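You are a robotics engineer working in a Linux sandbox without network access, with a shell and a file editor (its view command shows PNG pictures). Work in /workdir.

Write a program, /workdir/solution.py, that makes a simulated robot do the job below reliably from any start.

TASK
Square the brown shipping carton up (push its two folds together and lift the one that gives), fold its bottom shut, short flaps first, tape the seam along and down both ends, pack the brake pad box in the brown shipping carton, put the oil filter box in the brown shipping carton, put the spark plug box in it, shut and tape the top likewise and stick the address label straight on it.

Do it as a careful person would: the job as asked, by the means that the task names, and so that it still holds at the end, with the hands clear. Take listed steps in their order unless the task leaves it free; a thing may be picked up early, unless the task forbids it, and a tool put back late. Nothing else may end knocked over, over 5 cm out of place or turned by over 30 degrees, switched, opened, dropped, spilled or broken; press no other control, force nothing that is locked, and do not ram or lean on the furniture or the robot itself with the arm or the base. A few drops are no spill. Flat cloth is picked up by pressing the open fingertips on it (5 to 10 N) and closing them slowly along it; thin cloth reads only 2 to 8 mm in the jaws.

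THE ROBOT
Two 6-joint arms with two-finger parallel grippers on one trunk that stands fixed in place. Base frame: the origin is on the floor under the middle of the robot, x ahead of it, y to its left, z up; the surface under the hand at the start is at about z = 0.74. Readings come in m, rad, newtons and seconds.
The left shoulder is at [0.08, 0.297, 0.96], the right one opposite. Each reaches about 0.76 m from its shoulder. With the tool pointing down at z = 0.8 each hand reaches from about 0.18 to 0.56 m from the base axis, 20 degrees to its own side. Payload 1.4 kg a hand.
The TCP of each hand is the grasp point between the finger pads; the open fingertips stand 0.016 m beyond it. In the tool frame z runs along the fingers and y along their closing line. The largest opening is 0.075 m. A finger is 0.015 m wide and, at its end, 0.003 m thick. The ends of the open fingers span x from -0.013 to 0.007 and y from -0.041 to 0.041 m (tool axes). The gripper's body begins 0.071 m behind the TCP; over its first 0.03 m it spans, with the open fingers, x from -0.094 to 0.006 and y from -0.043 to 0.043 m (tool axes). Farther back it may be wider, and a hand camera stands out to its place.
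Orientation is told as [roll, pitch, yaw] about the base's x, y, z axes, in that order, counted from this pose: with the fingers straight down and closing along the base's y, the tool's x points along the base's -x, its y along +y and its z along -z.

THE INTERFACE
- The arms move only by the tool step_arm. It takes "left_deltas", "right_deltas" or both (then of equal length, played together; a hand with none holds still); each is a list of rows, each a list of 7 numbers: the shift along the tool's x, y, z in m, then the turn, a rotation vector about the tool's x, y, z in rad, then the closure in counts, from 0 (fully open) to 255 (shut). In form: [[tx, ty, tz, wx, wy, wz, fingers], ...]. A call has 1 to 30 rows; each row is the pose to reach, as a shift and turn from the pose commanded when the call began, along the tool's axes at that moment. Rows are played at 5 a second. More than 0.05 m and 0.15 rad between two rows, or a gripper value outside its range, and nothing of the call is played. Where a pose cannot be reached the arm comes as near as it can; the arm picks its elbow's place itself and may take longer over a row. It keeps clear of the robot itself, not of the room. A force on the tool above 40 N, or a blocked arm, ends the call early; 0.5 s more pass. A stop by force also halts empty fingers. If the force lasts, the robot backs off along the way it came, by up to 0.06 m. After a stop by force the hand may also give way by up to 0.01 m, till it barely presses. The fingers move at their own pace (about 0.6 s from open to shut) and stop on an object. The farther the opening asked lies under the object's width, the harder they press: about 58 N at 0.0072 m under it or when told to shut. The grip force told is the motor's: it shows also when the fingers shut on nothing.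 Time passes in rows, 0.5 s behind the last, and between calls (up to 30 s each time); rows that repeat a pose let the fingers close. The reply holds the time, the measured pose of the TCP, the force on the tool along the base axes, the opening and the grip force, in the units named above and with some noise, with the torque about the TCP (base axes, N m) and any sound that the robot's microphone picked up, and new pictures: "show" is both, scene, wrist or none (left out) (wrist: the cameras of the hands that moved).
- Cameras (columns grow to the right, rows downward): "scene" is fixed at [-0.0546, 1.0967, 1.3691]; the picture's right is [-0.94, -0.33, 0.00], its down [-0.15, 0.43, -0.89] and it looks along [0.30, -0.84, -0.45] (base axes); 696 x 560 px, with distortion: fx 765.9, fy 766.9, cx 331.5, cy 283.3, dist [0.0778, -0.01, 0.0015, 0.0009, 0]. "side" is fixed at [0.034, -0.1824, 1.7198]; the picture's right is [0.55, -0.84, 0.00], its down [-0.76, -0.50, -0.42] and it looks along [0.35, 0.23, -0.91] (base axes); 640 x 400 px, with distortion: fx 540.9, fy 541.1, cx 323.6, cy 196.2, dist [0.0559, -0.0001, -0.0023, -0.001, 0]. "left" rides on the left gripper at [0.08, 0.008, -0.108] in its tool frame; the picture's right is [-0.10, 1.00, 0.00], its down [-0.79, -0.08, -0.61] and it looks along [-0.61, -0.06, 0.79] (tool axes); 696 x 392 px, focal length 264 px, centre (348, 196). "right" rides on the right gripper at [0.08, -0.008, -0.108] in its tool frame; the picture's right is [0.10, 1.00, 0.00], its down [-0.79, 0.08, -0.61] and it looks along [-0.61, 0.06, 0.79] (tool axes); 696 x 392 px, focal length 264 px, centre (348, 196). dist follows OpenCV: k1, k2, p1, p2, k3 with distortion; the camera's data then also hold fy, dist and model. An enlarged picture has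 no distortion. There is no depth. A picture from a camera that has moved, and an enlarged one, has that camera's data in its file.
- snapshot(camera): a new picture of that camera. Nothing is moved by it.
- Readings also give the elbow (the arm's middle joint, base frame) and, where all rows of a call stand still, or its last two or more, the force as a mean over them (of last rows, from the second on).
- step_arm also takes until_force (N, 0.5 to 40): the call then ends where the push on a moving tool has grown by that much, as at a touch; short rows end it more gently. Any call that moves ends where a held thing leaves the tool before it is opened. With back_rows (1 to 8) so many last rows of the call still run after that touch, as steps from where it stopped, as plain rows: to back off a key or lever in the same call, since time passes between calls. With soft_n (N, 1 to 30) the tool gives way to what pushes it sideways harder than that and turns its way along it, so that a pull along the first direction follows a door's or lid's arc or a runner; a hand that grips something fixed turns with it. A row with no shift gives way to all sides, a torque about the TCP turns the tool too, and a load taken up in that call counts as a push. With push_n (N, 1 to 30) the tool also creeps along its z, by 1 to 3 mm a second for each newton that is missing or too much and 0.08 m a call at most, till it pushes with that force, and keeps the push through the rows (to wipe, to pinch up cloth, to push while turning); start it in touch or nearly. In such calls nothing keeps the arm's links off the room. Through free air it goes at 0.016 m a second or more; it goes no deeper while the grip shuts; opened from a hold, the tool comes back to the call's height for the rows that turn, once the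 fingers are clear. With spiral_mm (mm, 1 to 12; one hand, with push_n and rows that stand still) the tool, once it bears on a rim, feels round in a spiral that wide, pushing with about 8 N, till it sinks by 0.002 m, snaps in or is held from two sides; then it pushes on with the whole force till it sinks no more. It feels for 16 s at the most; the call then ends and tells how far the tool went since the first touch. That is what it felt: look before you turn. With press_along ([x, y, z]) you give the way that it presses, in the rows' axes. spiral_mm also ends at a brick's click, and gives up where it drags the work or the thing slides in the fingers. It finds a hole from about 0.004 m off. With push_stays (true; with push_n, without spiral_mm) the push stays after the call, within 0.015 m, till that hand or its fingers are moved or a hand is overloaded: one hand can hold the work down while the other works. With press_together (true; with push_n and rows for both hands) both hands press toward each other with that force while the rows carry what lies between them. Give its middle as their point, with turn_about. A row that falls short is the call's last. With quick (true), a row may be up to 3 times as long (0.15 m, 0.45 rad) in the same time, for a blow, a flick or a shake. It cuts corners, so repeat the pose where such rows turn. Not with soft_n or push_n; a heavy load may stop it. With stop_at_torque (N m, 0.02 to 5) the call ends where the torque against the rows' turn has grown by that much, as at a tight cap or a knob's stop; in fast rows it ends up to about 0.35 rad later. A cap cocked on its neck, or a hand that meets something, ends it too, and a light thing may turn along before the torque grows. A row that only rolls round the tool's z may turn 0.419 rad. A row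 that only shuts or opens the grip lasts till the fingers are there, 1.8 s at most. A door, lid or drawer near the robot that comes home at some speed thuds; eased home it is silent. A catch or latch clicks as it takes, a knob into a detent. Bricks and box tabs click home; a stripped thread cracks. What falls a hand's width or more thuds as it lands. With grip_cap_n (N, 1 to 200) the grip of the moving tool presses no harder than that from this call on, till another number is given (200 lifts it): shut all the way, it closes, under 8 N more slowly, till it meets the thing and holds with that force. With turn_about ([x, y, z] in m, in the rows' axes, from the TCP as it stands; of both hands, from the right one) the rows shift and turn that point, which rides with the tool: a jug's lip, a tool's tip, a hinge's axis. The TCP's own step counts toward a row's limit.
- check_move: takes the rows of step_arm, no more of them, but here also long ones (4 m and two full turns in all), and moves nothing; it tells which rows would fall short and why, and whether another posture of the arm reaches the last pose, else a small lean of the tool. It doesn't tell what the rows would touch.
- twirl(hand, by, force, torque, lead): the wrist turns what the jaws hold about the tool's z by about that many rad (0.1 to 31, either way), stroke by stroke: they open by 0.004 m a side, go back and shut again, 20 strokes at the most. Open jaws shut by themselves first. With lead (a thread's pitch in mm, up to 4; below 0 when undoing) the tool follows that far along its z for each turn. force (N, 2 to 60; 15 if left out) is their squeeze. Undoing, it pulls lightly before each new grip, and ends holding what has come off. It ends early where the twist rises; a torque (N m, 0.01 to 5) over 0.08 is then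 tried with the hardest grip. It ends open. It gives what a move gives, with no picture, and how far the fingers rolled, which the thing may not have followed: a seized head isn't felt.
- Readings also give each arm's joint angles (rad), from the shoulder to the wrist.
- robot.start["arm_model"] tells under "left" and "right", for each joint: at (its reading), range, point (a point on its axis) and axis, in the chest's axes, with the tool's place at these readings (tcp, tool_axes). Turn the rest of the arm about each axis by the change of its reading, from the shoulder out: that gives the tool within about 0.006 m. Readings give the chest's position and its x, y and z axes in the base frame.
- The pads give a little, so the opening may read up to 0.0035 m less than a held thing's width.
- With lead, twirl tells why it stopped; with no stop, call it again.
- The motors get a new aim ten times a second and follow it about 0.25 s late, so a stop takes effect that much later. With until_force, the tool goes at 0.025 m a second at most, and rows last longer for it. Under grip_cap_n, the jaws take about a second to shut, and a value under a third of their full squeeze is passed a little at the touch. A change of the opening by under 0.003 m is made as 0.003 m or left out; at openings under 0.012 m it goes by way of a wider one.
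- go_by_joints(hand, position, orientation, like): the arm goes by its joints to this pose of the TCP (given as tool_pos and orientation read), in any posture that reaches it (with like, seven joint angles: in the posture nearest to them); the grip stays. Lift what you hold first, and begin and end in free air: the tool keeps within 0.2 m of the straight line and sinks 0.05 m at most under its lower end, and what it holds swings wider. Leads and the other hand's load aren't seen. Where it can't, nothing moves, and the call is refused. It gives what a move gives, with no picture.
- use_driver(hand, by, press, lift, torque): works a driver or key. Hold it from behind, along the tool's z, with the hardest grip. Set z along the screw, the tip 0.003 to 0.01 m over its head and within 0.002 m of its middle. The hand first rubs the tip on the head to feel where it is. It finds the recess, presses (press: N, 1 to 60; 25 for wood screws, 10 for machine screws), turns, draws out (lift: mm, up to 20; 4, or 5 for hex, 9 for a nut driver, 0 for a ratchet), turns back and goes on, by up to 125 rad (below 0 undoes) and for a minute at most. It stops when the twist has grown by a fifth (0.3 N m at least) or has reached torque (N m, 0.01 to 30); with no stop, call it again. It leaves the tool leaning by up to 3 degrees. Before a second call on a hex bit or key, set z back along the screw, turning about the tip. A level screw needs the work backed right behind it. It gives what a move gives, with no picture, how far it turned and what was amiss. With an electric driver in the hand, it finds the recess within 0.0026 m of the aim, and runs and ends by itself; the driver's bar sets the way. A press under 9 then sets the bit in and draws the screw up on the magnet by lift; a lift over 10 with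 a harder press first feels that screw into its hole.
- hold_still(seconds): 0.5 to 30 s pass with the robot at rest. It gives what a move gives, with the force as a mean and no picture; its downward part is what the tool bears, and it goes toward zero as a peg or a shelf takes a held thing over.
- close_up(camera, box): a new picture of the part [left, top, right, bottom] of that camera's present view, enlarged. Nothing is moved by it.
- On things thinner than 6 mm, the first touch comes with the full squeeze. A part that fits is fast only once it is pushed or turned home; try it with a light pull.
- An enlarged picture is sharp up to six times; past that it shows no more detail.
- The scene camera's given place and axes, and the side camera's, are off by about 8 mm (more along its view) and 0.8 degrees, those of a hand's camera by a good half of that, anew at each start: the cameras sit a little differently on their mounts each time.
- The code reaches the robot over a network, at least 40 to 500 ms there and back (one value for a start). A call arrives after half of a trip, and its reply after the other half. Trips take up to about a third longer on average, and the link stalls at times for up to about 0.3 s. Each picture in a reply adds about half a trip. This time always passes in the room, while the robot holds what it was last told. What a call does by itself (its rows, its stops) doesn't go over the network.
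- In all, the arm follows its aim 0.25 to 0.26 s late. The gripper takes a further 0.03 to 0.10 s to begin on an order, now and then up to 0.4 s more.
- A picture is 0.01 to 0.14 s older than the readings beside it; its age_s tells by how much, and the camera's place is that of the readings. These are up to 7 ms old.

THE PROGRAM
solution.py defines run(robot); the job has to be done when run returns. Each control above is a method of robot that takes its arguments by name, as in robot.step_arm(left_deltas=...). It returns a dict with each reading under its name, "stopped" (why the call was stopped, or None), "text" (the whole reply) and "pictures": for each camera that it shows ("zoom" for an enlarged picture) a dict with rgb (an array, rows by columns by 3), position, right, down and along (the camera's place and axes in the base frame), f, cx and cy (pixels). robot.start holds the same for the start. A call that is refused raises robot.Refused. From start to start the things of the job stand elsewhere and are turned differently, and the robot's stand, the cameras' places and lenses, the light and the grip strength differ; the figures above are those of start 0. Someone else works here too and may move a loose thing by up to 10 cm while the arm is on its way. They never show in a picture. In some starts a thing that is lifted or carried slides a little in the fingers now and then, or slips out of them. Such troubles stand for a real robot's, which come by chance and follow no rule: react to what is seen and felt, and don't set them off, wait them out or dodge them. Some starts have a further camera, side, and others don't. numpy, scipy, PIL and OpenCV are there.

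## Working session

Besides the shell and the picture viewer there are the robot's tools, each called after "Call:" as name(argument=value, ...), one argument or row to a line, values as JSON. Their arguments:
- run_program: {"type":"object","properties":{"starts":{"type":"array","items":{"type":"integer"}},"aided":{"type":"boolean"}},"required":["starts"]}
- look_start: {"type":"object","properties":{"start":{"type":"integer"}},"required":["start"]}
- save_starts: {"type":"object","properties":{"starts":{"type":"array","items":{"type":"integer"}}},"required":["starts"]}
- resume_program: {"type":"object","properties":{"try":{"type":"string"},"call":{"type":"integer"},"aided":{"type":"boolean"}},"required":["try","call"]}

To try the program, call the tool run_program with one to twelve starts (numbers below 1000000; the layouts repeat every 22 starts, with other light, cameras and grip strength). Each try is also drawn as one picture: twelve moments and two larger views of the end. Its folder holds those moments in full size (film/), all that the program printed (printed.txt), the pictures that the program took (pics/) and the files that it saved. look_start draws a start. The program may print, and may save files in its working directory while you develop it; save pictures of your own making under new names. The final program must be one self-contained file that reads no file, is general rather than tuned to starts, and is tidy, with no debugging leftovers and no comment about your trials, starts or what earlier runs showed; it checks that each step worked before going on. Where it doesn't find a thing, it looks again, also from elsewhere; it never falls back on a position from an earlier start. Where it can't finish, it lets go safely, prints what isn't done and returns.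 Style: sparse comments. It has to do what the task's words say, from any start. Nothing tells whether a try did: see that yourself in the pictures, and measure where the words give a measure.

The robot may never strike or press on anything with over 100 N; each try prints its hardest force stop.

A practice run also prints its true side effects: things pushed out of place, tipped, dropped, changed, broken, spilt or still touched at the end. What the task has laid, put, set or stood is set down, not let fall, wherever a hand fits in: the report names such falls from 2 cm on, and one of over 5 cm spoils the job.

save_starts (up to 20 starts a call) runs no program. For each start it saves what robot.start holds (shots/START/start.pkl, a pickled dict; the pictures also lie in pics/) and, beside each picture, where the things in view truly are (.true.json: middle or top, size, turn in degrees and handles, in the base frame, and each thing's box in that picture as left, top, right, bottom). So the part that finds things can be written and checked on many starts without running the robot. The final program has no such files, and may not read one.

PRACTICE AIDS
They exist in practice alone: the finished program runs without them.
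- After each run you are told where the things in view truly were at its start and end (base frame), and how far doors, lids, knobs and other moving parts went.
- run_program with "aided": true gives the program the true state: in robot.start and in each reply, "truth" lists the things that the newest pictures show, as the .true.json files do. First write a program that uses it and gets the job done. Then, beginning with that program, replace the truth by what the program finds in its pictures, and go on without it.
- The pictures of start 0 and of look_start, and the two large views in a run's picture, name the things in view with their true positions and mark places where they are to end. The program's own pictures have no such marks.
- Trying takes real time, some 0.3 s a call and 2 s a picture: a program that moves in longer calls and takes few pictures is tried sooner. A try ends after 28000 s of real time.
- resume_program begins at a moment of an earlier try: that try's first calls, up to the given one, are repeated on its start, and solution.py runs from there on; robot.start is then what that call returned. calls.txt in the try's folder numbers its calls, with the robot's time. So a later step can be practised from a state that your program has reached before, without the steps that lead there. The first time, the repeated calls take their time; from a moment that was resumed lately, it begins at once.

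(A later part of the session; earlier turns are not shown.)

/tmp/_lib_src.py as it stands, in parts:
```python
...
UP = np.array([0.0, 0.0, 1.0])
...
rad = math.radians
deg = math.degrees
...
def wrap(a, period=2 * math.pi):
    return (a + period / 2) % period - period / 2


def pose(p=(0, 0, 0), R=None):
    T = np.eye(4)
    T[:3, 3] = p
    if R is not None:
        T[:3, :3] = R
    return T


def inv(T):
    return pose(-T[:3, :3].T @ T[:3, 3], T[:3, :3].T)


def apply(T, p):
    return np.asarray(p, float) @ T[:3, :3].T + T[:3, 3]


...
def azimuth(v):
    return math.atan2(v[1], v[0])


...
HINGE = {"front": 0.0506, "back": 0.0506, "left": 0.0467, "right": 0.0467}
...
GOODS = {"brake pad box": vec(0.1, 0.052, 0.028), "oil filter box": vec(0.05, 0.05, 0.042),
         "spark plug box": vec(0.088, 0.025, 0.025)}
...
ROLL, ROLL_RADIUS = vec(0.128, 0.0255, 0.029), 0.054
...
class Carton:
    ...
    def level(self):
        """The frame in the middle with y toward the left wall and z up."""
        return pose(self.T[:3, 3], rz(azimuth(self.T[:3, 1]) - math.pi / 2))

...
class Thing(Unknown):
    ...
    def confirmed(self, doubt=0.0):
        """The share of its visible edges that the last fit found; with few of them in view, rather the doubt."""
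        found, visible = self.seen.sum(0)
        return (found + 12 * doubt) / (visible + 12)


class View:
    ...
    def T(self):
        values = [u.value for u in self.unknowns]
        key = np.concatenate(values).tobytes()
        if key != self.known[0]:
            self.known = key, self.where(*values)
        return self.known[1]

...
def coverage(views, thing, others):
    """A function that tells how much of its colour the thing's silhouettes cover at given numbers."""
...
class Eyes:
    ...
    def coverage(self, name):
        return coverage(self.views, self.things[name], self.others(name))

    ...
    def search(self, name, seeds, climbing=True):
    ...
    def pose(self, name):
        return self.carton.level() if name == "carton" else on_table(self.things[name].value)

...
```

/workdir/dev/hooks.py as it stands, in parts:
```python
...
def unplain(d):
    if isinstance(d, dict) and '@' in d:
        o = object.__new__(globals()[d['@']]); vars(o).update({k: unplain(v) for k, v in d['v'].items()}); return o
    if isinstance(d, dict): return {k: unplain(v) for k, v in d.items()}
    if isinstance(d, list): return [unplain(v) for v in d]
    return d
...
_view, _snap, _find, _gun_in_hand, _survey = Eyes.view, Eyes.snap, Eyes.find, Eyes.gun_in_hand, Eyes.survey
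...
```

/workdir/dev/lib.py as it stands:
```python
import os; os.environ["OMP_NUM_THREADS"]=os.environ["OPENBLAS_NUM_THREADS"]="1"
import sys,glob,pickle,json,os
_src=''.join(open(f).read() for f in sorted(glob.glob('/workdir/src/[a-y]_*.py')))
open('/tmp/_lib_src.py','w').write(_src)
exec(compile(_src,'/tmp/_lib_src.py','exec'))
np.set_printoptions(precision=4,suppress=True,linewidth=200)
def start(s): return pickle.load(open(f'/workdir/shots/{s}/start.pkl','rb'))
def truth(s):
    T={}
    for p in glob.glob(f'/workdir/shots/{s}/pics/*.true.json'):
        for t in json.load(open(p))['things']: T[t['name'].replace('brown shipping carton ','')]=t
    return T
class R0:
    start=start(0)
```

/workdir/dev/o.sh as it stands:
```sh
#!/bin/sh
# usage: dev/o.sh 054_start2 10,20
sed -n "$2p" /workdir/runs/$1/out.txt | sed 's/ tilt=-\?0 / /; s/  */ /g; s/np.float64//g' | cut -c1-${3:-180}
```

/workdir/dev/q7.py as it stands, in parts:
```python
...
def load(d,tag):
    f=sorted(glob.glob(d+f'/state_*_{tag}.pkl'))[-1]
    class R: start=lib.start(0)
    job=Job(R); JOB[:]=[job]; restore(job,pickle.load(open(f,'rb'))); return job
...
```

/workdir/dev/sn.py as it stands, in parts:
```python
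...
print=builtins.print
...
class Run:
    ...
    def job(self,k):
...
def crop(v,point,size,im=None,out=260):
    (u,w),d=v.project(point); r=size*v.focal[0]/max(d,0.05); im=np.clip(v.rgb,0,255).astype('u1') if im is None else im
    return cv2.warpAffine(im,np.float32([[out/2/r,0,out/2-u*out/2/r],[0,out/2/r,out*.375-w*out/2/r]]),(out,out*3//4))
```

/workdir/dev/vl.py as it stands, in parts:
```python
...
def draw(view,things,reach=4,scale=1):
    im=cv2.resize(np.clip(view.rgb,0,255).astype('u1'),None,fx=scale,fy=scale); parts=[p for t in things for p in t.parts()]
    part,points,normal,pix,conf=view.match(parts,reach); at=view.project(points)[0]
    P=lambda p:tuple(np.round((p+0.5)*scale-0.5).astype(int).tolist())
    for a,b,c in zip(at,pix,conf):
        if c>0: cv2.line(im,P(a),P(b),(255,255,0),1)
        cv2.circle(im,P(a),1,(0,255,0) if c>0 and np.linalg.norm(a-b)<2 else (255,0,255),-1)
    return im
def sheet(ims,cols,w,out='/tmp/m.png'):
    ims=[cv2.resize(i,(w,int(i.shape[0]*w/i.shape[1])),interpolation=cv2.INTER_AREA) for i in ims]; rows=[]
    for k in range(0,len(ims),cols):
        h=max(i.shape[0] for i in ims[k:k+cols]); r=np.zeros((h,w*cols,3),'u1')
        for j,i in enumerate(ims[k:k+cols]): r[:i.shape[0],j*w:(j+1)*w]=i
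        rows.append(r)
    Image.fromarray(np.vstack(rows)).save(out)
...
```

```bash
cd /workdir && cat src/g_eyes.py
```

```text
# ---------------------------------------------------------------- looking

RACK = np.array([(-0.025, y, -0.066, 0.011) for y in np.linspace(-0.04, 0.04, 9)])
YAWS = {"carton": (-45, 61), "gun": (-45, 76), "feeder": (-30, 31)}
# Where the left hand looks from: place, and yaw, pitch and roll in degrees. The right hand mirrors it.
LOOKOUTS = [{side: pose((x, SIGN[side] * (y + 0.04) - 0.04, z), rx(SIGN[side] * rad(roll)) @ down(SIGN[side] * rad(yaw), rad(pitch)))
             for side in SIDES}
            for x, y, z, yaw, pitch, roll in ((0.26, 0.42, 0.98, 20, 0, 0), (0.42, 0.42, 0.96, -35, 0, 10), (0.44, 0.24, 0.97, -95, -5, -10),
                                              (0.42, 0.14, 0.93, -20, 15, -40), (0.27, 0.14, 0.99, -15, 0, 0), (0.36, 0.27, 0.9, -30, 20, 25),
                                              (0.36, 0.22, 0.9, -30, 42, 0))]


class Eyes:
    def __init__(self, body):
        self.body, self.things, self.placed = body, models(), []
        self.carton, self.loose, self.views, self.lens, self.tints = None, set(), [], {}, {}
        self.flaws = {side: Unknown(USUAL_FLAWS, FLAW_SPREAD) for side in SIDES}
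        self.mounts = {camera: Unknown(np.zeros(6), vec(3, 3, 6.5, 5, 5, 5) * (0.001 if camera in SIDES else 0.0018))
                       for camera in body.robot.start["pictures"]}

    def view(self, camera, picture=None):
        arms = self.body.arm
        picture = picture or self.body.call("snapshot", camera=camera)["pictures"][camera]
        C = pose(picture["position"], axes(picture["along"], x=picture["right"]))
        balls = [arm_balls(side, arm.q, np.vstack([hand_balls(arm.width), RACK, *[arm.carried] * (arm.load != "gun")]), whole=True)
                 for side, arm in arms.items()]
        balls = np.vstack([centres[0] for centres, _ in balls]), np.concatenate([radii for _, radii in balls])
        if camera not in SIDES:
            return View(picture, [self.mounts[camera], Unknown(np.zeros(6), 0.0001)], lambda mount, play: C @ nudge(mount + play), balls)
        q, M = arms[camera].joints - FLEX * arms[camera].strain, inv(arms[camera].told) @ C
        self.lens[camera] = M
        return View(picture, [self.mounts[camera], self.flaws[camera], Unknown(np.zeros(6), 0.0022)],
                    lambda mount, flaws, play: true_tool(camera, q + play, flaws) @ M @ nudge(mount), balls)

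    def snap(self):
        self.views = [self.view(camera) for camera in self.tints]
        for view, tint in zip(self.views, self.tints.values()):
            view.balance(tint)
            # Tape counts as card; card counts for less in front of the leaflet, which has pictures of cartons.
            leaflet = view.render(self.things["leaflet"].parts())[0] >= 0
            view.odds[..., COLOURS.index("card")] += view.odds[..., COLOURS.index("tape")] - 0.25 * leaflet

    def sight_fingers(self, side, views):
        """Narrows down a hand camera's mount by where its pictures show the open fingertips."""
        mount, light = self.mounts[side], np.percentile([np.exp(view.image[..., 2]) for view in views], 70, axis=0)

        def tips(p):
            return views[0].project([(0.0045, y, 0.014) for y in (-0.0395, 0.0395)], self.lens[side] @ nudge(p))[0].ravel()
        found = []
        for u, v in np.int32(tips(mount.mean).reshape(2, 2)) - 28:
            window = light[v:v + 56, u:u + 56]
            blobs = ndimage.label(window < np.percentile(window, (2, 75)).mean())[0]
            rows, columns = np.nonzero(blobs == np.bincount(blobs[-1], blobs[-1] > 0).argmax())
            found += [u + columns[:25].mean(), v + rows[:25].mean()]
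        miss = found - tips(mount.mean)
        if np.abs(miss).max() < 25:
            J = np.array([tips(mount.mean + 1e-5 * e) - tips(mount.mean) for e in np.eye(6)]).T / 1e-5
            mount.trust = mount.trust + J.T @ J
            mount.expect(mount.mean + np.linalg.solve(mount.trust, J.T @ miss))

    def survey(self):
        body = self.body
        body.boxes["unseen"] = pose((0.8, 0, TABLE)), vec(0.7, 1.2, 0.08)
        views = {camera: [self.view(camera, picture)] for camera, picture in body.robot.start["pictures"].items()}
        for k, lookout in enumerate(LOOKOUTS):
            body.go(**lookout, settle=False)
            for camera in SIDES if k else views:
                views[camera].append(self.view(camera))
        self.calibrate(views)
        for side, arm in body.arm.items():
            arm.flaws = self.flaws[side].value
            arm.locate()
            arm.rest_at(arm.command)
        self.note()
        for name in [name for name in self.placed[1:] if self.things[name].confirmed() < 0.4]:
            self.look(name)

    def calibrate(self, views):
        """Finds all the things, and with them how the cameras sit and how far the arms' readings are off."""
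        for camera, own in views.items():
            self.tints[camera] = table_tint(own)
            for view in own:
                view.balance(self.tints[camera])
            if camera in SIDES:
                self.sight_fingers(camera, own)
        self.views = list(itertools.chain(*views.values()))
        self.search("table", [vec(x, y, 0) for x in (0.15, 0.25, 0.35) for y in (-0.2, -0.1, 0)])
        for names, reaches in ((["carton"], (40, 25, 12, 6)), (["gun", "feeder", "leaflet", *GOODS], (16, 10, 6, 4, 3))):
            for name in names:
                self.search(name, self.seeds(name))
            things = [self.things[name] for name in self.placed]
            fit(self.views, things, list({id(u): u for view in self.views for u in view.unknowns}.values()) + things, reaches)

    def others(self, name):
        return [self.things[other] for other in self.placed if other not in (name, "table")]

    def coverage(self, name):
        return coverage(self.views, self.things[name], self.others(name))

    def seeds(self, name):
        """Places all over the table where the pictures show the colour of the thing's first part."""
        thing = self.things[name]
        if name == "leaflet":
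            table = self.things["table"].value
            return [table + rz(table[2]) @ vec(x, y, 0) for x in np.arange(0.25, 0.6, 0.04) for y in np.arange(-0.35, 0.36, 0.07)]
        colour = thing.prisms[0].colour
        points = np.vstack([apply(T, prism.edges[:, 0]) for T, prism in thing.parts(np.r_[0, 0, 0, thing.value[3:]]) if prism.colour == colour])
        mark = (points.min(0) + points.max(0)) / 2
        grid = np.stack([*np.mgrid[0.15:0.95:0.008, -0.85:0.65:0.008], np.full((100, 188), mark[2])], -1)
        votes, voters = np.zeros(grid.shape[:2]), np.full(grid.shape[:2], 0.5)
        for view in self.views:
            pixels, depth = view.project(grid)
            column, row = np.moveaxis(np.clip(pixels, 0, view.size - CELL).astype(int) // CELL, -1, 0)
            free = view.visible(pixels, depth) & (depth < view.render([part for other in self.others(name) for part in other.parts()])[1][row, column] + 0.05)
            votes += free * view.odds[row, column, colour]
            voters += free
        votes *= box_distance(grid, (self.pose("table") @ pose(TABLETOP / 2 * (1, 0, 0)), TABLETOP / 2 + UP)) < -0.01
        votes = ndimage.gaussian_filter(votes / voters, np.median(np.ptp(points, 0)) / 0.02)
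        peaks = np.argsort(-(votes * (votes == ndimage.maximum_filter(votes, 9))).ravel())[:4]
        return [np.r_[(spot - rz(yaw) @ mark)[:2], yaw, thing.value[3:]] for spot in grid.reshape(-1, 3)[peaks]
                for yaw in np.radians(np.arange(*YAWS.get(name, (-90, 90)), 15))]

    def search(self, name, seeds, climbing=True):
        thing, steps = self.things[name], vec(0.016, 0.016, 0.12)
        if name == "carton":
            steps = carton_steps(seeds[0], self.loose) if self.carton else np.r_[steps, np.zeros(10)]
            thing.trust = np.diag(1 / (steps / 2 + 0.003 + 0.02 * np.eye(13)[3]) ** 2)
        # Beside the table, walls and the robot are as grey as the leaflet and the feeder.
        for view in self.views if self.placed else ():
            view.odds[view.render(self.things["table"].parts())[0] < 0, -len(TONES):] = 0.25
        thing.expect(climb(self.coverage(name), seeds, steps) if climbing else seeds[0])
        self.placed += [name] * (name not in self.placed)

    def refine(self, name, reaches=(12, 6, 3)):
        things = [self.things[name] for name in self.placed]
        fit(self.views, things, [self.things[name]] + [view.unknowns[-1] for view in self.views], reaches)
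        return self.things[name].confirmed()

    def find(self, name):
        """Looks for a thing in the last pictures: where it is expected, where it last was, and all over the table."""
        thing, results = self.things[name], []
        guesses = [carton_numbers(self.carton), thing.value] if name == "carton" else [thing.value]
        mishaps = carton_mishaps(thing.value) if name == "carton" else []
        for methods, starts in ((("edges", "near"), guesses), (("near",), mishaps), (("anywhere",), guesses + mishaps)):
            for method, guess in itertools.product(methods, starts):
                thing.expect(guess)
                self.search(name, self.seeds(name) if method == "anywhere" else [guess], method != "edges")
                results.append((self.refine(name) - 0.01 * (guess is not guesses[0]) - 0.01 * (method != "edges"), tuple(thing.value)))
            if max(results)[0] > 0.55:
                break
        covered = np.array([*map(self.coverage(name), np.array([value for _, value in results]))])
        share, value = results[np.argmax([share for share, _ in results] + covered / max(covered.max(), 100))]
        thing.expect(value if share > 0.4 else guesses[-1])
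        self.share = share  # dev
        if name == "carton" and share > 0.4:
            self.carton = carton_at(thing.value)
        return share > 0.4

    def look(self, name="carton"):
        """Finds a thing anew, if need be from elsewhere, and any other that is no longer where it was."""
        body = self.body
        for lookout in ({}, REST, *({side: shifted(T, 0.06 * UP) for side, T in lookout.items()} for lookout in LOOKOUTS[:4])):
            free = {side: T for side, T in lookout.items() if not body.arm[side].busy() and body.merit(side, [T], alone=False) > 0.5}
            if free:
                body.go(**free, settle=False)
            elif lookout:
                continue
            self.snap()
            if self.find(name):
                break
        else:
            raise Failed(f"the {name} is not to be seen")
        for other in [other for other in self.placed if other not in (name, "table", "held gun") and self.things[other].confirmed(1) < 0.35]:
            self.find(other)
        self.note()

    def lookouts(self, side, point, target):
        """Hand poses that put its camera at the point with the target in view, beside or between the fingers."""
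        cameras = [pose(point, down(yaw, pitch) @ self.lens[side][:3, :3]) for yaw in np.arange(-2.4, 2.5, 0.4) for pitch in (0, 0.3, 0.6)]
        ahead = [apply(inv(C), target) for C in cameras]
        return [C @ inv(self.lens[side]) for C, (x, y, z) in zip(cameras, ahead) if abs(x) < z and -0.55 * z < y < 0.2 * abs(x) - 0.1 * z]

    def pose(self, name):
        return self.carton.level() if name == "carton" else on_table(self.things[name].value)

    def note(self):
        """Hands the things' places on as obstacles for the arms."""
        self.carton = self.carton or carton_at(self.things["carton"].value)
        boxes = {**FIXED, **{"carton " + name: box for name, box in self.carton.panels().items()}}
        for name in self.placed:
            if name in GOODS:
                boxes[name] = self.pose(name) @ pose(GOODS[name] / 2 * UP), GOODS[name] / 2
            elif name in OBSTACLES:
                boxes.update(OBSTACLES[name](self.pose(name)))
        self.body.boxes = boxes

    def loosen(self, *walls):
        """Names the flaps at the upper end whose angles are to be looked for anew."""
        self.loose = {(wall, self.carton.upper_end()) for wall in walls}

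    def take(self, name):
        self.placed = [other for other in self.placed if other != name]
        self.note()

    def put(self, name, T):
        self.things[name].expect((*T[:2, 3], azimuth(T[:3, 0])))
        self.placed = [other for other in self.placed if not other.endswith(name)] + [name]
        self.note()

    def gun_in_hand(self, H):
        """The hand's pose in the frame of the gun, which may have pivoted in the jaws."""
        gun = self.things["held gun"] = held_gun(self.body.right, H)
        self.placed += ["held gun"] * ("held gun" not in self.placed)
        self.snap()
        pivot = np.eye(6)[4]
        gun.value = climb(self.coverage("held gun"), np.linspace(-0.6, 0.6, 13)[:, None] * pivot, 0.05 * pivot)
        if self.refine("held gun") < 0.25:
            raise Failed("the tape gun is not to be seen in the hand")
        return H @ inv(nudge(gun.value))

    def colours(self, points):
        """What each of the last pictures shows at these points, or NaN where they are hidden."""
        parts, out = [part for thing in self.others(None) for part in thing.parts()], []
        for view in self.views:
            pixels, depth = view.project(np.reshape(points, (-1, 3)))
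            shown = view.visible(pixels, depth) & (cast(view.T[:3, 3], view.rays(pixels), parts)[0] > depth - 0.004)
            out.append(np.where(shown[:, None], view.sample(pixels[None])[0], np.nan).reshape(np.shape(points)))
        return np.ma.masked_invalid(out)

    def showing(self, points, colour):
        """How much each point looks of this colour, in the mean of the pictures that show it."""
        colours = self.colours(points)
        return np.ma.array(View.likeness(colours.filled(0))[..., COLOURS.index(colour)], mask=colours.mask[..., 0]).mean(0)
```

```bash
cd /workdir/dev && cat v1.py v2.py vl.py; sed -n '120,175p' hooks.py; cat ../src/f_models.py
```

```text
"""Replays the finds of runs offline: python3 v1.py 053_start9[:k,k] ..."""
from sn import *
def one(a):
    name,_,ks=a.partition(':'); R=Run(name); out=[]; n=0
    for k in map(int,ks.split(',')) if ks else range(len(R.snaps)):
        for what,true in R.snaps[k]['finds'][:1]:
            if true is None: continue
            e=R.job(k).eyes; before=carton_numbers(e.carton); ok=e.find(what); d,bad=vision_error(what,e.things[what].value,true); n+=1
            if bad or not ok or ks: out.append(f"{name}:{k} #{R.snaps[k]['n']} {what} {e.share:.2f} err {' '.join(map(str,d))}"+(f" true {np.degrees(true[5:]).round().astype(int)} prior {np.degrees(before[5:]).round().astype(int)}" if what=='carton' else ''))
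    return '\n'.join(out+[f'{name}: {n} finds'])
from multiprocessing import Pool
print('\n'.join(Pool(2).map(one,sys.argv[1:],1)))
"""Shows finds: python3 v2.py 053_start9:31 ..."""
from sn import *
ims=[]
for a in sys.argv[1:]:
    name,k=a.split(':'); R=Run(name); k=int(k); e=R.job(k).eyes; what,true=R.snaps[k]['finds'][0]; e.find(what); things=e.others(None); t=e.things[what]
    ims+=[crop(v,e.pose(what)[:3,3]+0.03*UP,0.22,draw(v,things),out=340) for v in e.views]
    if true is not None:
        screens=[np.minimum(v.cover,v.render([p for o in e.others(what) for p in o.parts()])[1]) for v in e.views]
        print(a,[[round(float(v.overlap(t.parts(x),s))) for v,s in zip(e.views,screens)] for x in (t.value,true)])
sheet(ims,4,340)
from lib import *
import dv
from PIL import Image
def cam_pose(p): 
    R=Rotation.from_matrix(np.column_stack([p['right'],p['down'],p['along']])).as_matrix(); return pose(p['position'],R)
def draw(view,things,reach=4,scale=1):
    im=cv2.resize(np.clip(view.rgb,0,255).astype('u1'),None,fx=scale,fy=scale); parts=[p for t in things for p in t.parts()]
    part,points,normal,pix,conf=view.match(parts,reach); at=view.project(points)[0]
    P=lambda p:tuple(np.round((p+0.5)*scale-0.5).astype(int).tolist())
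    for a,b,c in zip(at,pix,conf):
        if c>0: cv2.line(im,P(a),P(b),(255,255,0),1)
        cv2.circle(im,P(a),1,(0,255,0) if c>0 and np.linalg.norm(a-b)<2 else (255,0,255),-1)
    return im
def sheet(ims,cols,w,out='/tmp/m.png'):
    ims=[cv2.resize(i,(w,int(i.shape[0]*w/i.shape[1])),interpolation=cv2.INTER_AREA) for i in ims]; rows=[]
    for k in range(0,len(ims),cols):
        h=max(i.shape[0] for i in ims[k:k+cols]); r=np.zeros((h,w*cols,3),'u1')
        for j,i in enumerate(ims[k:k+cols]): r[:i.shape[0],j*w:(j+1)*w]=i
        rows.append(r)
    Image.fromarray(np.vstack(rows)).save(out)
PAL=np.array([(230,220,160),(150,90,40),(255,140,0),(255,0,0),(0,0,255),(255,255,0),(0,120,0),(0,0,0),(255,255,255),(90,60,160)])
def classes(view): return np.clip(view.likeness(view.image)@PAL,0,255).astype('u1')
def shots(run):
    if isinstance(run,int): run=f"{'033' if run<11 else '034'}_start{run}"
    S=pickle.load(open(f'/workdir/runs/{run}/shots.pkl','rb'))
    for s in S: s['pic']['rgb']=cv2.imdecode(s['pic']['rgb'],1)
    return S
    if name == 'feeder' and 'label feeder' in T: return vec(*T['label feeder']['centre'][:2], rad(T['label feeder']['yaw'] + 90))
    if name == 'gun' and 'red tape gun' in T: return vec(*T['red tape gun']['handles'][0][:2], rad(T['red tape gun']['yaw']))
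def vision_error(name, value, true):
    d = value - true; d[2] = wrap(d[2], math.pi / 2 if name[0] == 'o' else math.pi if name in GOODS else 2 * math.pi)
    d = np.r_[1000 * d[:2], np.degrees(d[2:])]
    return d.round().astype(int), np.abs(d[:2]).max() > 6 or abs(d[2]) > 4 or (name == 'carton' and (abs(d[3]) > 5 or np.abs(d[4:]).max() > 7))
def find(e, name):
    t = time.time(); guess = e.carton; ok = _find(e, name)
    c = true_carton(guess=guess) if name == 'carton' else None
    true = carton_numbers(c) if c not in (None, guess) else true_numbers(name, SEEN)
    SNAPS[-1]['finds'].append((name, true))
    d, bad = vision_error(name, e.things[name].value, true) if true is not None else (np.r_[1000 * e.things[name].value[:2], np.degrees(e.things[name].value[2:])].round().astype(int), False)
    print(f"{'BAD' if bad or not ok else 'see'} {len(SNAPS) - 1} #{COUNT[0]} {name} {e.share:.2f} {' '.join(map(str, d))} {time.time() - t:.0f}s")
    if 'TRUST' in globals() and true is not None and name in e.placed:
        if name == 'carton' and not (np.abs(d[:5]) > (6, 6, 4, 5, 9)).any() and ok: true[:3] = e.things[name].value[:3]
        if bad or not ok or name == 'carton': e.things[name].expect(true)
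        if name == 'carton': e.carton = carton_at(true)
        return True
    return ok
def gun_in_hand(e, H):
    H2 = _gun_in_hand(e, H); P = e.body.right.pose; g = e.things['held gun']
    print('gun in hand', len(SNAPS) - 1, f'{g.confirmed():.2f}', g.value.round(3), 'roller err', (1000 * (apply(P @ inv(H2), ROLLER) - apply(true_gun(P @ inv(H)), ROLLER))).round() if TRUTH else '')
    return H2
def survey(e):
    _survey(e)
    for n in e.placed:
        true = true_numbers(n, TRUTH); print('survey', n, f'{e.things[n].confirmed():.2f}', e.things[n].value[:3].round(3), vision_error(n, e.things[n].value, true)[0] if true is not None else '')
    for s in SIDES: print('flaws', s, (1000 * e.flaws[s].value).round().astype(int))
Eyes.view, Eyes.snap, Eyes.find, Eyes.gun_in_hand, Eyes.survey = view, snap, find, gun_in_hand, survey
def true_gun(guess):
    g = TRUTH['red tape gun']; h = vec(*g['handles'][0])
    a, b = unit(guess[:3, :3] @ vec(0.094, 0.0175, 0)), unit(g['centre'] - h)
    R = rot(np.cross(a, b)) @ guess[:3, :3]
    return pose(h - R @ vec(0, 0, 0.029), R)
def gun_report(taper, tag):
    if not TRUTH: return brief(taper, tag)
    b = taper.body; L = pose(true_carton(guess=taper.carton).T[:3, 3], taper.carton.level()[:3, :3]); G = b.right.pose @ inv(taper.H)
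    at = lambda G: (1000 * (apply(inv(L), apply(G, ROLLER)) - (0, 0, 0.0543))).round().astype(int)
    brief(taper, f"{tag} read={at(G)} true={at(true_gun(G))}")
Worker.gun_report = gun_report
def save():
    pickle.dump(LOG, open('log.pkl', 'wb')); pickle.dump((SHOTS, SNAPS), open('snaps.pkl', 'wb')); open('out.txt', 'w').write('\n'.join(OUT) + '\n')
    builtins.print(MARKS[-1:], OUT[-1][-200:])
_paths = Body.paths
def paths(self, goals, ignore):
    t = time.time(); r = _paths(self, goals, ignore)
    if not r:
        names = [n for n in self.boxes if not n.startswith(tuple(ignore))] + ['other arm']
        for s, q in goals.items():
            d = self.room(s, ignore)(np.array([self.arm[s].aim_q, q]))
            print(f"  no path {s} {time.time() - t:.1f}s start {names[d[0].argmin()]} {d[0].min():.3f} goal {names[d[1].argmin()]} {d[1].min():.3f} slack {min((q - LOW).min(), (HIGH - q).min()):.2f}")
    return r
Body.paths = paths


# ---------------------------------------------------------------- models of the things

FLAPS = [(wall, end) for end in END for wall in HINGE]


def on_table(p):
    return pose((p[0], p[1], TABLE), rz(p[2]))


def rigid(spread, prisms, offset=np.eye(4)):
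    return Thing(np.zeros(3), spread, prisms, lambda p: [on_table(p) @ offset] * len(prisms))


def gun_prisms():
    return [drum(ROLL, ROLL_RADIUS, 0.024, "tape"), drum(ROLL + 0.024 * UP, 0.037, 0.0005, "red"),
            block(vec(0.0635, 0.0095, 0.0145), "red", (0.0015, 0, 0.0295)), drum(ROLLER, ROLLER_RADIUS, 0.026, "dark", 12)]


def carton_at(p):
    """The carton by x, y, yaw, the walls' angle, its quarter turns and the flaps' angles."""
    turns = round(p[4]) % 4
    height = HEIGHTS[turns] - (turns % 2 == 0) * WIDTH / 2 * (1 - math.sin(p[3]))
    return Carton(on_table(p) @ pose(height * UP, ry(turns * math.pi / 2)), p[3], zip(FLAPS, p[5:]))


def carton_numbers(carton):
    return np.r_[carton.T[:2, 3], azimuth(carton.level()[:3, 0]), carton.angle, carton.turns(), [carton.flaps[flap] for flap in FLAPS]]


def carton_steps(p, loose):
    """Search steps for the carton's numbers; folded flaps brace its walls, and only loose flaps can have moved."""
    return np.r_[0.016, 0.016, 0.12, 0.12 * (max(p[5:]) < 1.4), 0, [0.3 * (flap in loose) for flap in FLAPS]]


def carton_mishaps(p):
    """What else a failed step may have left of a carton with these numbers: turned on, or with its walls at another angle."""
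    angles = np.radians([2, 40, 82]) if round(p[4]) == 0 else []
    shifts = [np.r_[heading(p[2] + math.pi / 2) * WIDTH / 2 * (math.cos(p[3]) - math.cos(a)), a - p[3], 0] for a in angles]
    return [p + np.r_[shift, np.zeros(8)] for shift in shifts + [np.eye(5)[4]] * (round(p[4]) < 3)]


def held_gun(arm, H):
    """The gun in the jaws, where it can pivot about their closing line more easily than move otherwise."""
    return Thing(np.zeros(6), (0.004, 0.002, 0.004, 0.02, 0.15, 0.02), gun_prisms(), lambda p: [arm.pose @ nudge(p) @ inv(H)] * 4)


def models():
    """The table's origin is the middle of its front edge, the leaflet's that of its board's foot."""
    flat = np.r_[0, 0, 0, rad(2), np.zeros(9)]
    things = {"table": rigid((0.1, 0.2, 0.2), [block(TABLETOP / 2, "table", TABLETOP / 2 * (1, 0, -1))]),
              "carton": Thing(flat, [0.03, 0.03, 0.3, 0.1, 0.001] + [0.1] * 8, [block(half, "card") for _, half in carton_at(flat).panels().values()],
                              lambda p: [T for T, _ in carton_at(p).panels().values()]),
              "leaflet": rigid((0.05, 0.05, 0.2), [block(vec(0.001, 0.21, 0.1525), "white", (0, 0, 0.1525))], pose(R=ry(rad(30)))),
              "gun": rigid((0.03, 0.03, 0.3), gun_prisms()),
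              "feeder": rigid((0.03, 0.03, 0.3), [block(vec(0.054, 0.059, 0.036), "dark", (0.002, 0, 0.0365)),
                                                  block(LABEL / 2 + (0, 0, 0.0002), "white", (-0.0265, 0, 0.0735))])}
    for (name, size), colour in zip(GOODS.items(), ("red", "blue", "yellow")):
        things[name] = rigid((0.03, 0.03, 0.5), [block(size * (0.5, 0.5, 0.45), colour, size * (0, 0, 0.55))])
    return things
```

```bash
cd /workdir/dev && cat sn.py; cat > v3.py <<'E'
"""Shows gun-in-hand fits: python3 v3.py 061_start38:34 ..."""
from sn import *
ims=[]
for a in sys.argv[1:]:
    name,k=a.split(':'); R=Run(name); k=int(k); job=R.job(k); e=job.eyes; H=R.snaps[k]['H']
    e.snap=lambda:None
    try: lib._gun_in_hand(e,H)
    except Failed as x: print(x)
    g=e.things['held gun']; print(a,g.value.round(3),round(g.confirmed(),2))
    c=e.coverage('held gun'); print([round(float(c(x*np.eye(6)[4]))) for x in np.linspace(-1,1,11)])
    ims+=[crop(v,apply(job.body.right.pose@inv(H),ROLL),0.22,draw(v,[g]),out=340) for v in e.views]
sheet(ims,4,340)
E
python3 v3.py 061_start38:34 061_start38:43
```

```text
from vl import *
import lib
exec(open('/workdir/dev/hooks.py').read(), vars(lib))
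from lib import *
print=builtins.print
for n in ('view','snap','find','gun_in_hand'): setattr(Eyes,n,getattr(lib,'_'+n))
class Run:
    def __init__(self,name):
        self.dir=glob.glob(f'/workdir/runs/{name}')[0]; self.shots,self.snaps=pickle.load(open(self.dir+'/snaps.pkl','rb'))
        self.files=sorted(glob.glob(self.dir+'/pics/*.png'),key=lambda f:int(os.path.basename(f).split('_')[0])); self.files=self.files[-sum(s['index'] is not None for s in self.shots):]
    def job(self,k):
        job=Job(R0); e=job.eyes; S=self.snaps[k]; e.restore(S['eyes']); e.views=[]
        if hasattr(e,'fast'): e.loosen(*[w for w in HINGE if abs(e.carton.flaps[w,e.carton.upper_end()]-e.things['carton'].value[5+FLAPS.index((w,e.carton.upper_end()))])>.01 and (w in SIDES or e.carton.flaps[w,e.carton.upper_end()]<1.5)])
        for i in S['shots']:
            s=self.shots[i]; assert s['cam'] in self.files[s['index']]
            for side,a in e.body.arm.items(): d=s['arms'][side]; a.joints,a.told,a.strain,a.width,a.flaws=d['q'],d['pose'],d['strain'],d['width'],e.flaws[side].value; a.locate(); a.rest_at(a.told); a.opening=a.width
            v=e.view(s['cam'],{**s['pic'],'rgb':np.array(Image.open(self.files[s['index']]).convert('RGB'))}); v.cam=s['cam']; e.views.append(v)
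        vs={v.cam:v for v in e.views}; e.view=vs.get; e.snap(); del e.view
        e.note(); job.S=S; return job
def crop(v,point,size,im=None,out=260):
    (u,w),d=v.project(point); r=size*v.focal[0]/max(d,0.05); im=np.clip(v.rgb,0,255).astype('u1') if im is None else im
    return cv2.warpAffine(im,np.float32([[out/2/r,0,out/2-u*out/2/r],[0,out/2/r,out*.375-w*out/2/r]]),(out,out*3//4))
the tape gun is not to be seen in the hand
061_start38:34 [-0.    -0.001  0.003  0.001 -0.28  -0.013] 0.24
[104, 187, 234, 276, 233, 18, -277, -653, -1064, -1723, -2993]
061_start38:43 [ 0.007  0.     0.006 -0.    -0.259  0.   ] 0.53
[63, 80, 133, 152, 71, -119, -371, -685, -1146, -1977, -3306]
```

View /tmp/m.png

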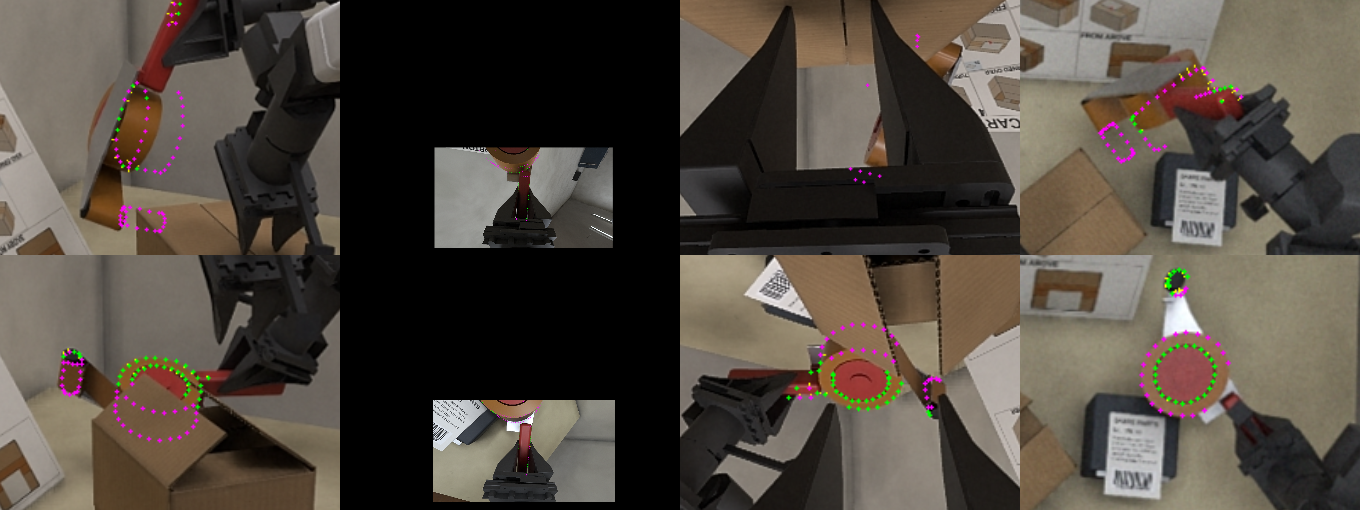

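```bash
cd /workdir/dev && grep -n "redder" -B1 ../runs/061_start17/out.txt | cut -c1-80; cat > v4.py <<'E'
"""Plain crops round the carton: python3 v4.py run:k[:size] ..."""
from sn import *
ims=[]
for a in sys.argv[1:]:
    name,k,*s=a.split(':'); R=Run(name); e=R.job(int(k)).eyes
    ims+=[crop(v,e.pose('carton')[:3,3]+0.03*UP,float(s[0]) if s else 0.17,out=340) for v in e.views]
sheet(ims,4,340)
E
python3 v4.py 061_start17:203 061_start17:$(grep "redder" -B1 ../runs/061_start17/out.txt | tail -2 | head -1 | cut -d' ' -f2); for d in ../runs/061_start{12,15,21,1,6,27,24,17}; do grep -h "0.096 0.012 read" $d/out.txt | sed 's/  */ /g' | cut -c1-62; done; grep -h redder ../runs/061*/out.txt
```

```text
828-see 170 #2511 carton 0.63 1 0 0 0 0 0 0 0 0 0 0 -1 0 2s
829:redder [16.0 24.0 19.0 16.0 18.0 20.0 21.0]
--
984-see 203 #2863 carton 0.72 0 -1 0 0 0 0 0 0 0 0 0 0 0 2s
985:redder [11.0 0.0 22.0 20.0 18.0 19.0 21.0]
--
1032-see 211 #2963 carton 0.73 0 -1 0 -1 0 0 0 0 0 0 0 0 0 1s
1033:redder [11.0 21.0 22.0 19.0 18.0 19.0 21.0]
#345 0.096 0.012 read=[ 0 102 10] true=[ 1 105 10]: th=87 fb=9
#694 0.096 0.012 read=[ 0 100 12] true=[ 1 102 11]: th=88 ft=9
#319 0.096 0.012 read=[ 1 102 10] true=[ -4 104 11]: th=87 fb=
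#720 0.096 0.012 read=[ 1 100 13] true=[ -1 104 10]: th=87 ft=
#322 0.096 0.012 read=[ 0 105 10] true=[ 3 105 12]: th=87 fb=9
#683 0.096 0.012 read=[ 0 101 11] true=[ 1 100 11]: th=88 ft=9
#418 0.096 0.012 read=[ 2 100 9] true=[ 1 106 11]: th=87 fb=90
#760 0.096 0.012 read=[ 4 101 10] true=[ 4 108 11]: th=88 ft=9
#376 0.096 0.012 read=[ 1 105 5] true=[ 10 107 10]: th=87 fb=9
#790 0.096 0.012 read=[ 2 100 7] true=[ 5 101 11]: th=87 ft=90
#351 0.096 0.012 read=[ -2 102 9] true=[ 3 106 10]: th=87 fb=9
#699 0.096 0.012 read=[ -2 120 -6] true=[ 6 126 -5]: th=88 ft=
#385 0.096 0.012 read=[ 5 102 0] true=[ 4 105 1]: th=87 fb=90 
#2471 0.096 0.012 read=[ 2 103 8] true=[ 2 109 9]: th=87 fb=90
#2825 0.096 0.012 read=[-16 116 -16] true=[-13 124 -18]: th=88
#2925 0.096 0.012 read=[ 0 98 13] true=[ -2 104 10]: th=88 ft=
redder [-- 21.0 17.0 18.0 19.0 20.0 21.0]
redder [11.0 18.0 23.0 17.0 19.0 22.0 22.0]
redder [16.0 22.0 19.0 20.0 20.0 19.0 21.0]
redder [10.0 20.0 20.0 21.0 21.0 22.0 22.0]
redder [14.0 24.0 24.0 23.0 22.0 22.0 22.0]
redder [8.0 21.0 23.0 22.0 21.0 21.0 22.0]
redder [16.0 24.0 19.0 16.0 18.0 20.0 21.0]
redder [11.0 0.0 22.0 20.0 18.0 19.0 21.0]
redder [11.0 21.0 22.0 19.0 18.0 19.0 21.0]
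redder [16.0 18.0 21.0 20.0 19.0 20.0 21.0]
redder [10.0 17.0 27.0 20.0 20.0 21.0 22.0]
redder [12.0 25.0 23.0 22.0 21.0 22.0 18.0]
redder [14.0 24.0 22.0 23.0 21.0 20.0 19.0]
redder [15.0 22.0 18.0 16.0 17.0 18.0 19.0]
redder [-- 24.0 19.0 18.0 18.0 14.0 20.0]
redder [10.0 24.0 21.0 20.0 19.0 22.0 22.0]
```

View /tmp/m.png

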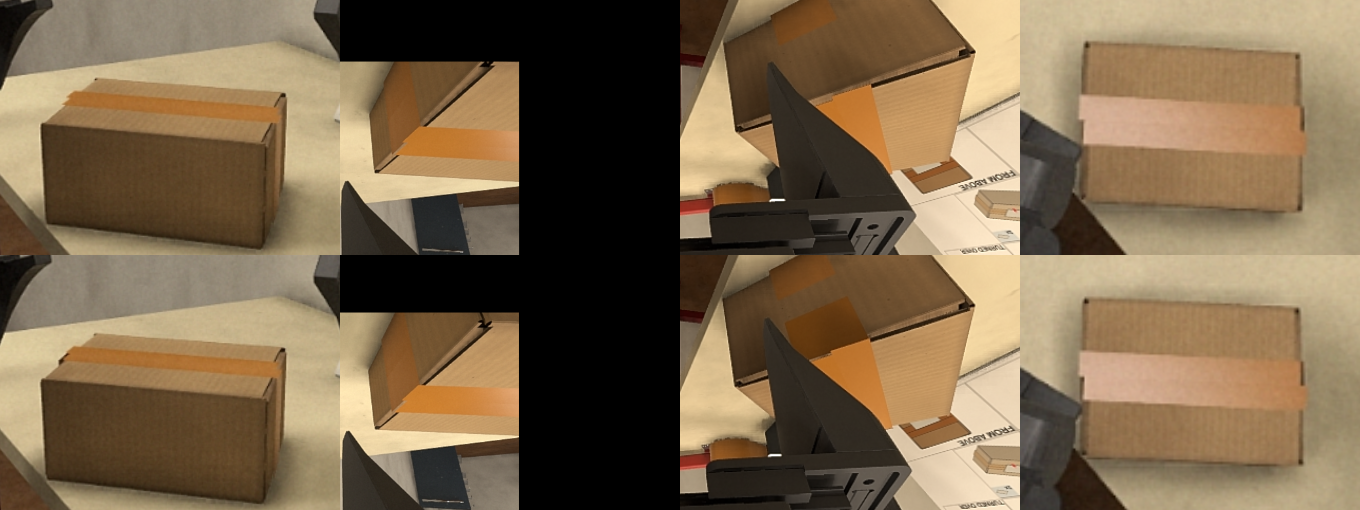

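```bash
cd /workdir && n=$(grep -n "MARK.*spread" runs/061_start24/out.txt | cut -d: -f1); sh dev/o.sh 061_start24 "$n,+42" 150; echo; grep -n -B4 -A4 "STOP" runs/061_start1/out.txt | sed 's/  */ /g' | cut -c1-160
```

```text
MARK 17_spread 505 t 648.6
inside brake pad box 0.0 0.0
see 46 #512 brake pad box 0.83 0 1 1 1s
see 47 #524 carton 0.73 1 0 0 0 0 0 -1 0 1 0 0 0 0 2s
#528 inside le=[ 0 0 -1] re=[-5 4 2]: th=87 lt=-26 rt=-25 c=[414 20 792] yaw=-4 turn=-90 FL=[-7 6 -2] FR=[ 4 -1 2]
set down [ 0.0017 -0.0044 0.0061]
#533 packed le=[ 0 1 -1] re=[-4 4 2]: th=87 lt=-26 rt=-25 c=[410 13 792] yaw=-2 turn=-90 FL=[ 5 -4 2] FR=[0 1 0]
see 48 #537 carton 0.83 1 -1 0 0 0 1 -1 0 0 0 0 0 0 2s
inside brake pad box 0.7451923076923077 0.08410428931875526
MARK 18_pack 537 t 691.1
inside oil filter box 0.0 0.0815811606391926
see 49 #546 oil filter box 0.75 1 1 1 1s
see 50 #558 carton 0.72 2 -1 0 0 0 1 -1 0 0 0 0 0 0 2s
#561 inside le=[-1 1 -2] re=[-4 4 2]: th=87 lt=-26 rt=-25 c=[410 13 792] yaw=-2 turn=-90 FL=[ 6 -6 -1] FR=[ 0 -1 0]
set down [ 0.0008 -0.0002 0.0035]
#566 packed le=[3 2 5] re=[-4 4 2]: th=87 lt=-26 rt=-25 c=[410 13 792] yaw=-2 turn=-90 FL=[ 4 -4 1] FR=[-1 0 0]
see 51 #570 carton 0.78 1 0 0 0 0 1 -1 0 0 0 0 0 0 2s
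inside oil filter box 0.6299999999999999 0.08410428931875526
MARK 19_pack 570 t 734.5
inside spark plug box 0.0 0.1665264928511354
see 52 #578 spark plug box 0.87 0 0 1 1s
see 53 #591 carton 0.78 2 0 0 0 0 1 0 0 0 0 0 0 0 2s
#595 inside le=[-1 0 0] re=[-4 4 2]: th=87 lt=-26 rt=-25 c=[410 13 792] yaw=-2 turn=-90 FL=[ 0 1 -2] FR=[0 0 0]
set down [-0.0046 -0.002 0.0224]
#600 packed le=[ 4 -3 -9] re=[-4 4 2]: th=87 lt=-26 rt=-25 c=[410 13 792] yaw=-2 turn=-90 FL=[-1 1 -3] FR=[0 1 0]
see 54 #604 carton 0.75 2 0 0 1 0 1 0 0 0 0 0 0 0 2s
inside spark plug box 1.1704545454545454 0.49032800672834315
MARK 20_pack 604 t 781.4
see 55 #612 carton 0.66 1 0 0 0 0 1 0 0 1 0 0 0 0 2s
#615 folded 0.0084 4.6 le=[ 7 -4 0] re=[10 11 5]: th=87 lt=146 rt=134 c=[410 13 792] yaw=-2 turn=-90 FL=[ 0 -2 4] FR=[0 3 6]
#616 folded 0.0082 6.6 le=[ 7 -4 -1] re=[10 11 5]: th=87 lt=146 rt=134 c=[410 13 792] yaw=-2 turn=-90 FL=[ 2 -5 6] FR=[2 4 7]
#617 folded 0.0079 8.6 le=[ 7 -4 -1] re=[10 11 5]: th=87 lt=146 rt=134 c=[410 13 792] yaw=-2 turn=-90 FL=[-2 -5 6] FR=[2 6 8]
#618 folded 0.0077 9.0 le=[ 7 -3 -1] re=[10 11 5]: th=87 lt=146 rt=134 c=[410 13 792] yaw=-2 turn=-90 FL=[-2 -7 8] FR=[1 8 9]
expected [90. 84.6356]
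#620 back le=[ 0 0 -3] re=[4 3 2]: th=87 lt=87 rt=80 c=[410 13 792] yaw=-2 turn=-90 FL=[ 1 0 -3] FR=[4 4 1]
see 56 #624 carton 0.84 2 0 0 1 0 1 0 -1 0 0 0 0 0 2s
see 57 #631 carton 0.84 1 1 0 1 0 1 0 -1 0 0 0 0 0 2s
#634 folded 0.0120 5.5 le=[ 4 -7 2] re=[ 5 14 9]: th=87 lt=146 rt=134 c=[410 13 792] yaw=-2 turn=-90 FL=[-1 -4 2] FR=[2 6 4]
#635 folded 0.0120 8.5 le=[ 4 -7 2] re=[ 4 14 8]: th=87 lt=146 rt=134 c=[410 13 792] yaw=-2 turn=-90 FL=[ 3 -8 6] FR=[2 8 5]
#636 folded 0.0116 9.0 le=[ 5 -7 1] re=[ 5 13 8]: th=87 lt=146 rt=134 c=[410 13 792] yaw=-2 turn=-90 FL=[ 4 -10 7] FR=[0 8 4]
#637 folded 0.0115 9.0 le=[ 5 -7 1] re=[ 5 13 8]: th=87 lt=147 rt=135 c=[410 13 792] yaw=-2 turn=-90 FL=[ 1 -11 6] FR=[-1 10 5]
expected [90. 84.8722]
#639 back le=[ 1 0 -2] re=[ 2 3 -2]: th=87 lt=89 rt=81 c=[409 13 792] yaw=-2 turn=-90 FL=[ 0 -1 -3] FR=[ 3 2 -1]

81-#247 open f=12 aim=42 angle=43.9 reach=-0.002 left=-0.002 le=[-3 -2 0] re=[-5 3 2]: th=43 c=[394 -49 795] yaw=-0 turn=0 tilt=0 FL=[0 8 2] FR=[-1 -9 3]
82-#248 open f=12 aim=55 angle=57.4 reach=0.000 left=-0.002 le=[-3 -2 0] re=[-4 4 3]: th=56 c=[394 -36 806] yaw=-0 turn=0 tilt=0 FL=[0 9 4] FR=[ 0 -6 5]
83-#251 upright le=[8 1 3] re=[-1 6 2]: th=99 c=[394 17 818] yaw=-0 turn=-0 tilt=0 FL=[ 1 -1 -3] FR=[-3 -1 10]
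84-#252 half le=[0 0 2] re=[-3 6 1]: th=118 c=[394 40 810] yaw=-0 turn=-0 tilt=-0 FL=[ 0 -1 -2] FR=[-4 1 10]
85: STOP 253 stopped in row 5 (right hand): the force on the tool passed its limit at 40 N (the reading
86-trying to square the carton: stopped in row 5 (right hand): the force on the tool passed its limit at 40 N (the readings are from after the stop); the comman
87-see 22 #261 carton 0.84 1 -1 0 1 0 -1 0 0 0 -1 0 0 0 3s
88-MARK 07_square 261 t 350.0
89-turn by 80.83267527790682 0.5195985966260781
```

```bash
cd /workdir/dev && cat > q8.py <<'E'
"""Where the goods lie in the carton after packing: python3 q8.py run ..."""
from fake import *
for d in sys.argv[1:]:
  for dd in sorted(glob.glob(f'../runs/{d}*')):
    L=pickle.load(open(dd+'/log.pkl','rb')); o=dd[8:]
    for f in sorted(glob.glob(dd+'/state_*_pack.pkl'))[-1:]:
        S=pickle.load(open(f,'rb')); T=S['truth']; c=unplain(S['eyes']['rest'])['carton']; Li=inv(c.level())
        for n in GOODS: t=T[n]; o+=f" | {n[:3]} {np.round(1000*(apply(Li,t['centre'])+(0,0,HINGE['left']-GOODS[n][2]/2))).astype(int)} y{deg(wrap(rad(t['yaw']+90)-azimuth(c.level()[:3,0]),math.pi/2 if n[0]=='o' else math.pi)):.0f} t{t['tilt']}"
        print(o, [l.split('[')[1].split()[2].strip(']')[:6] for l in open(dd+'/out.txt') if l.startswith('set down')][-3:], [re.search(r'lt=\d+ rt=\d+',l)[0] for l in open(dd+'/out.txt') if ' back ' in l and 'lt=' in l and 'rt=' in l][:1])
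E
python3 q8.py 055 056 061; python3 v4.py 061_start24:48 061_start24:51 061_start24:54; sed -n '/def short_tips/,$p;/def fold_short/,/def fold_long/p' ../src/i_fold.py | head -70
```

```text
    def fold_short(self, deepest):
        """Both hands fold the short flaps in, past level by as much as they will spring back."""
        body, L = self.body, self.carton.level()
        start = min(*self.carton.short_flaps(), 80)
        self.approach("carton", **{side: self.on_short_flap(L, side, rad(start - 22)) for side in SIDES}, grip=FISTS)
        self.sweep(L, start - 15, 90, speed=0.07)
        self.sweep(L, 90, deepest, speed=0.06)
        force = 2.5
        for _ in range(4):
            inward = {side: -L[:3, :3] @ vec(0, SIGN[side] * math.cos(rad(deepest)), math.sin(rad(deepest))) for side in SIDES}
            body.move(push={side: force * inward[side] for side in SIDES}, hold=4)
            short = np.mean([(apply(arm.aim, TIP) - arm.tip) @ inward[side] for side, arm in body.arm.items()])
            force = np.clip(force + 250 * short, 0, 9)
            self.check(f'folded {short:.4f} {force:.1f}')
        for side, arm in body.arm.items():
            _, y, z = apply(inv(L), arm.tip)
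            self.carton.fold(min(90, 0.61 * deg(math.atan2(LENGTH / 2 - SIGN[side] * y, z - HINGE[side]) + 0.07)), side)
        print('expected', self.carton.short_flaps())  # dev
        self.sweep(L, deepest, 120, speed=0.1, push=SLACK)
        self.sweep(L, 120, 30, speed=0.12)
        self.check('back')

    def spread_short(self):
        """Bends the short flaps outward to make room for a hand."""
        body, L = self.body, self.carton.level()
        inside = {side: self.on_short_flap(L, side, rad(22), -1) for side in SIDES}
        self.approach("carton", **{side: shifted(T, 0.06 * UP) for side, T in inside.items()}, grip=FISTS)
        body.move(**inside, speed=0.08)
        self.sweep(L, 10, -75, -1, speed=0.06, hold=15)
        self.check('spread')
        self.sweep(L, -75, -5, -1, speed=0.12)
        body.move(**{side: shifted(arm.aim, 0.04 * UP) for side, arm in body.arm.items()})
        self.carton.fold(-28, *SIDES)
        self.eyes.note()
        self.check('back')
        body.rest()

    def fold_long(self, side):Traceback (most recent call last):
  File "/workdir/dev/q8.py", line 9, in <module>
    print(o, [l.split('[')[1].split()[2].strip(']')[:6] for l in open(dd+'/out.txt') if l.startswith('set down')][-3:], [re.search(r'lt=\d+ rt=\d+',l)[0] for l in open(dd+'/out.txt') if ' back ' in l and 'lt=' in l and 'rt=' in l][:1])
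                                                                                                                         ~~~~~~~~~~~~~~~~~~~~~~~~~~~~~^^^
TypeError: 'NoneType' object is not subscriptable
```

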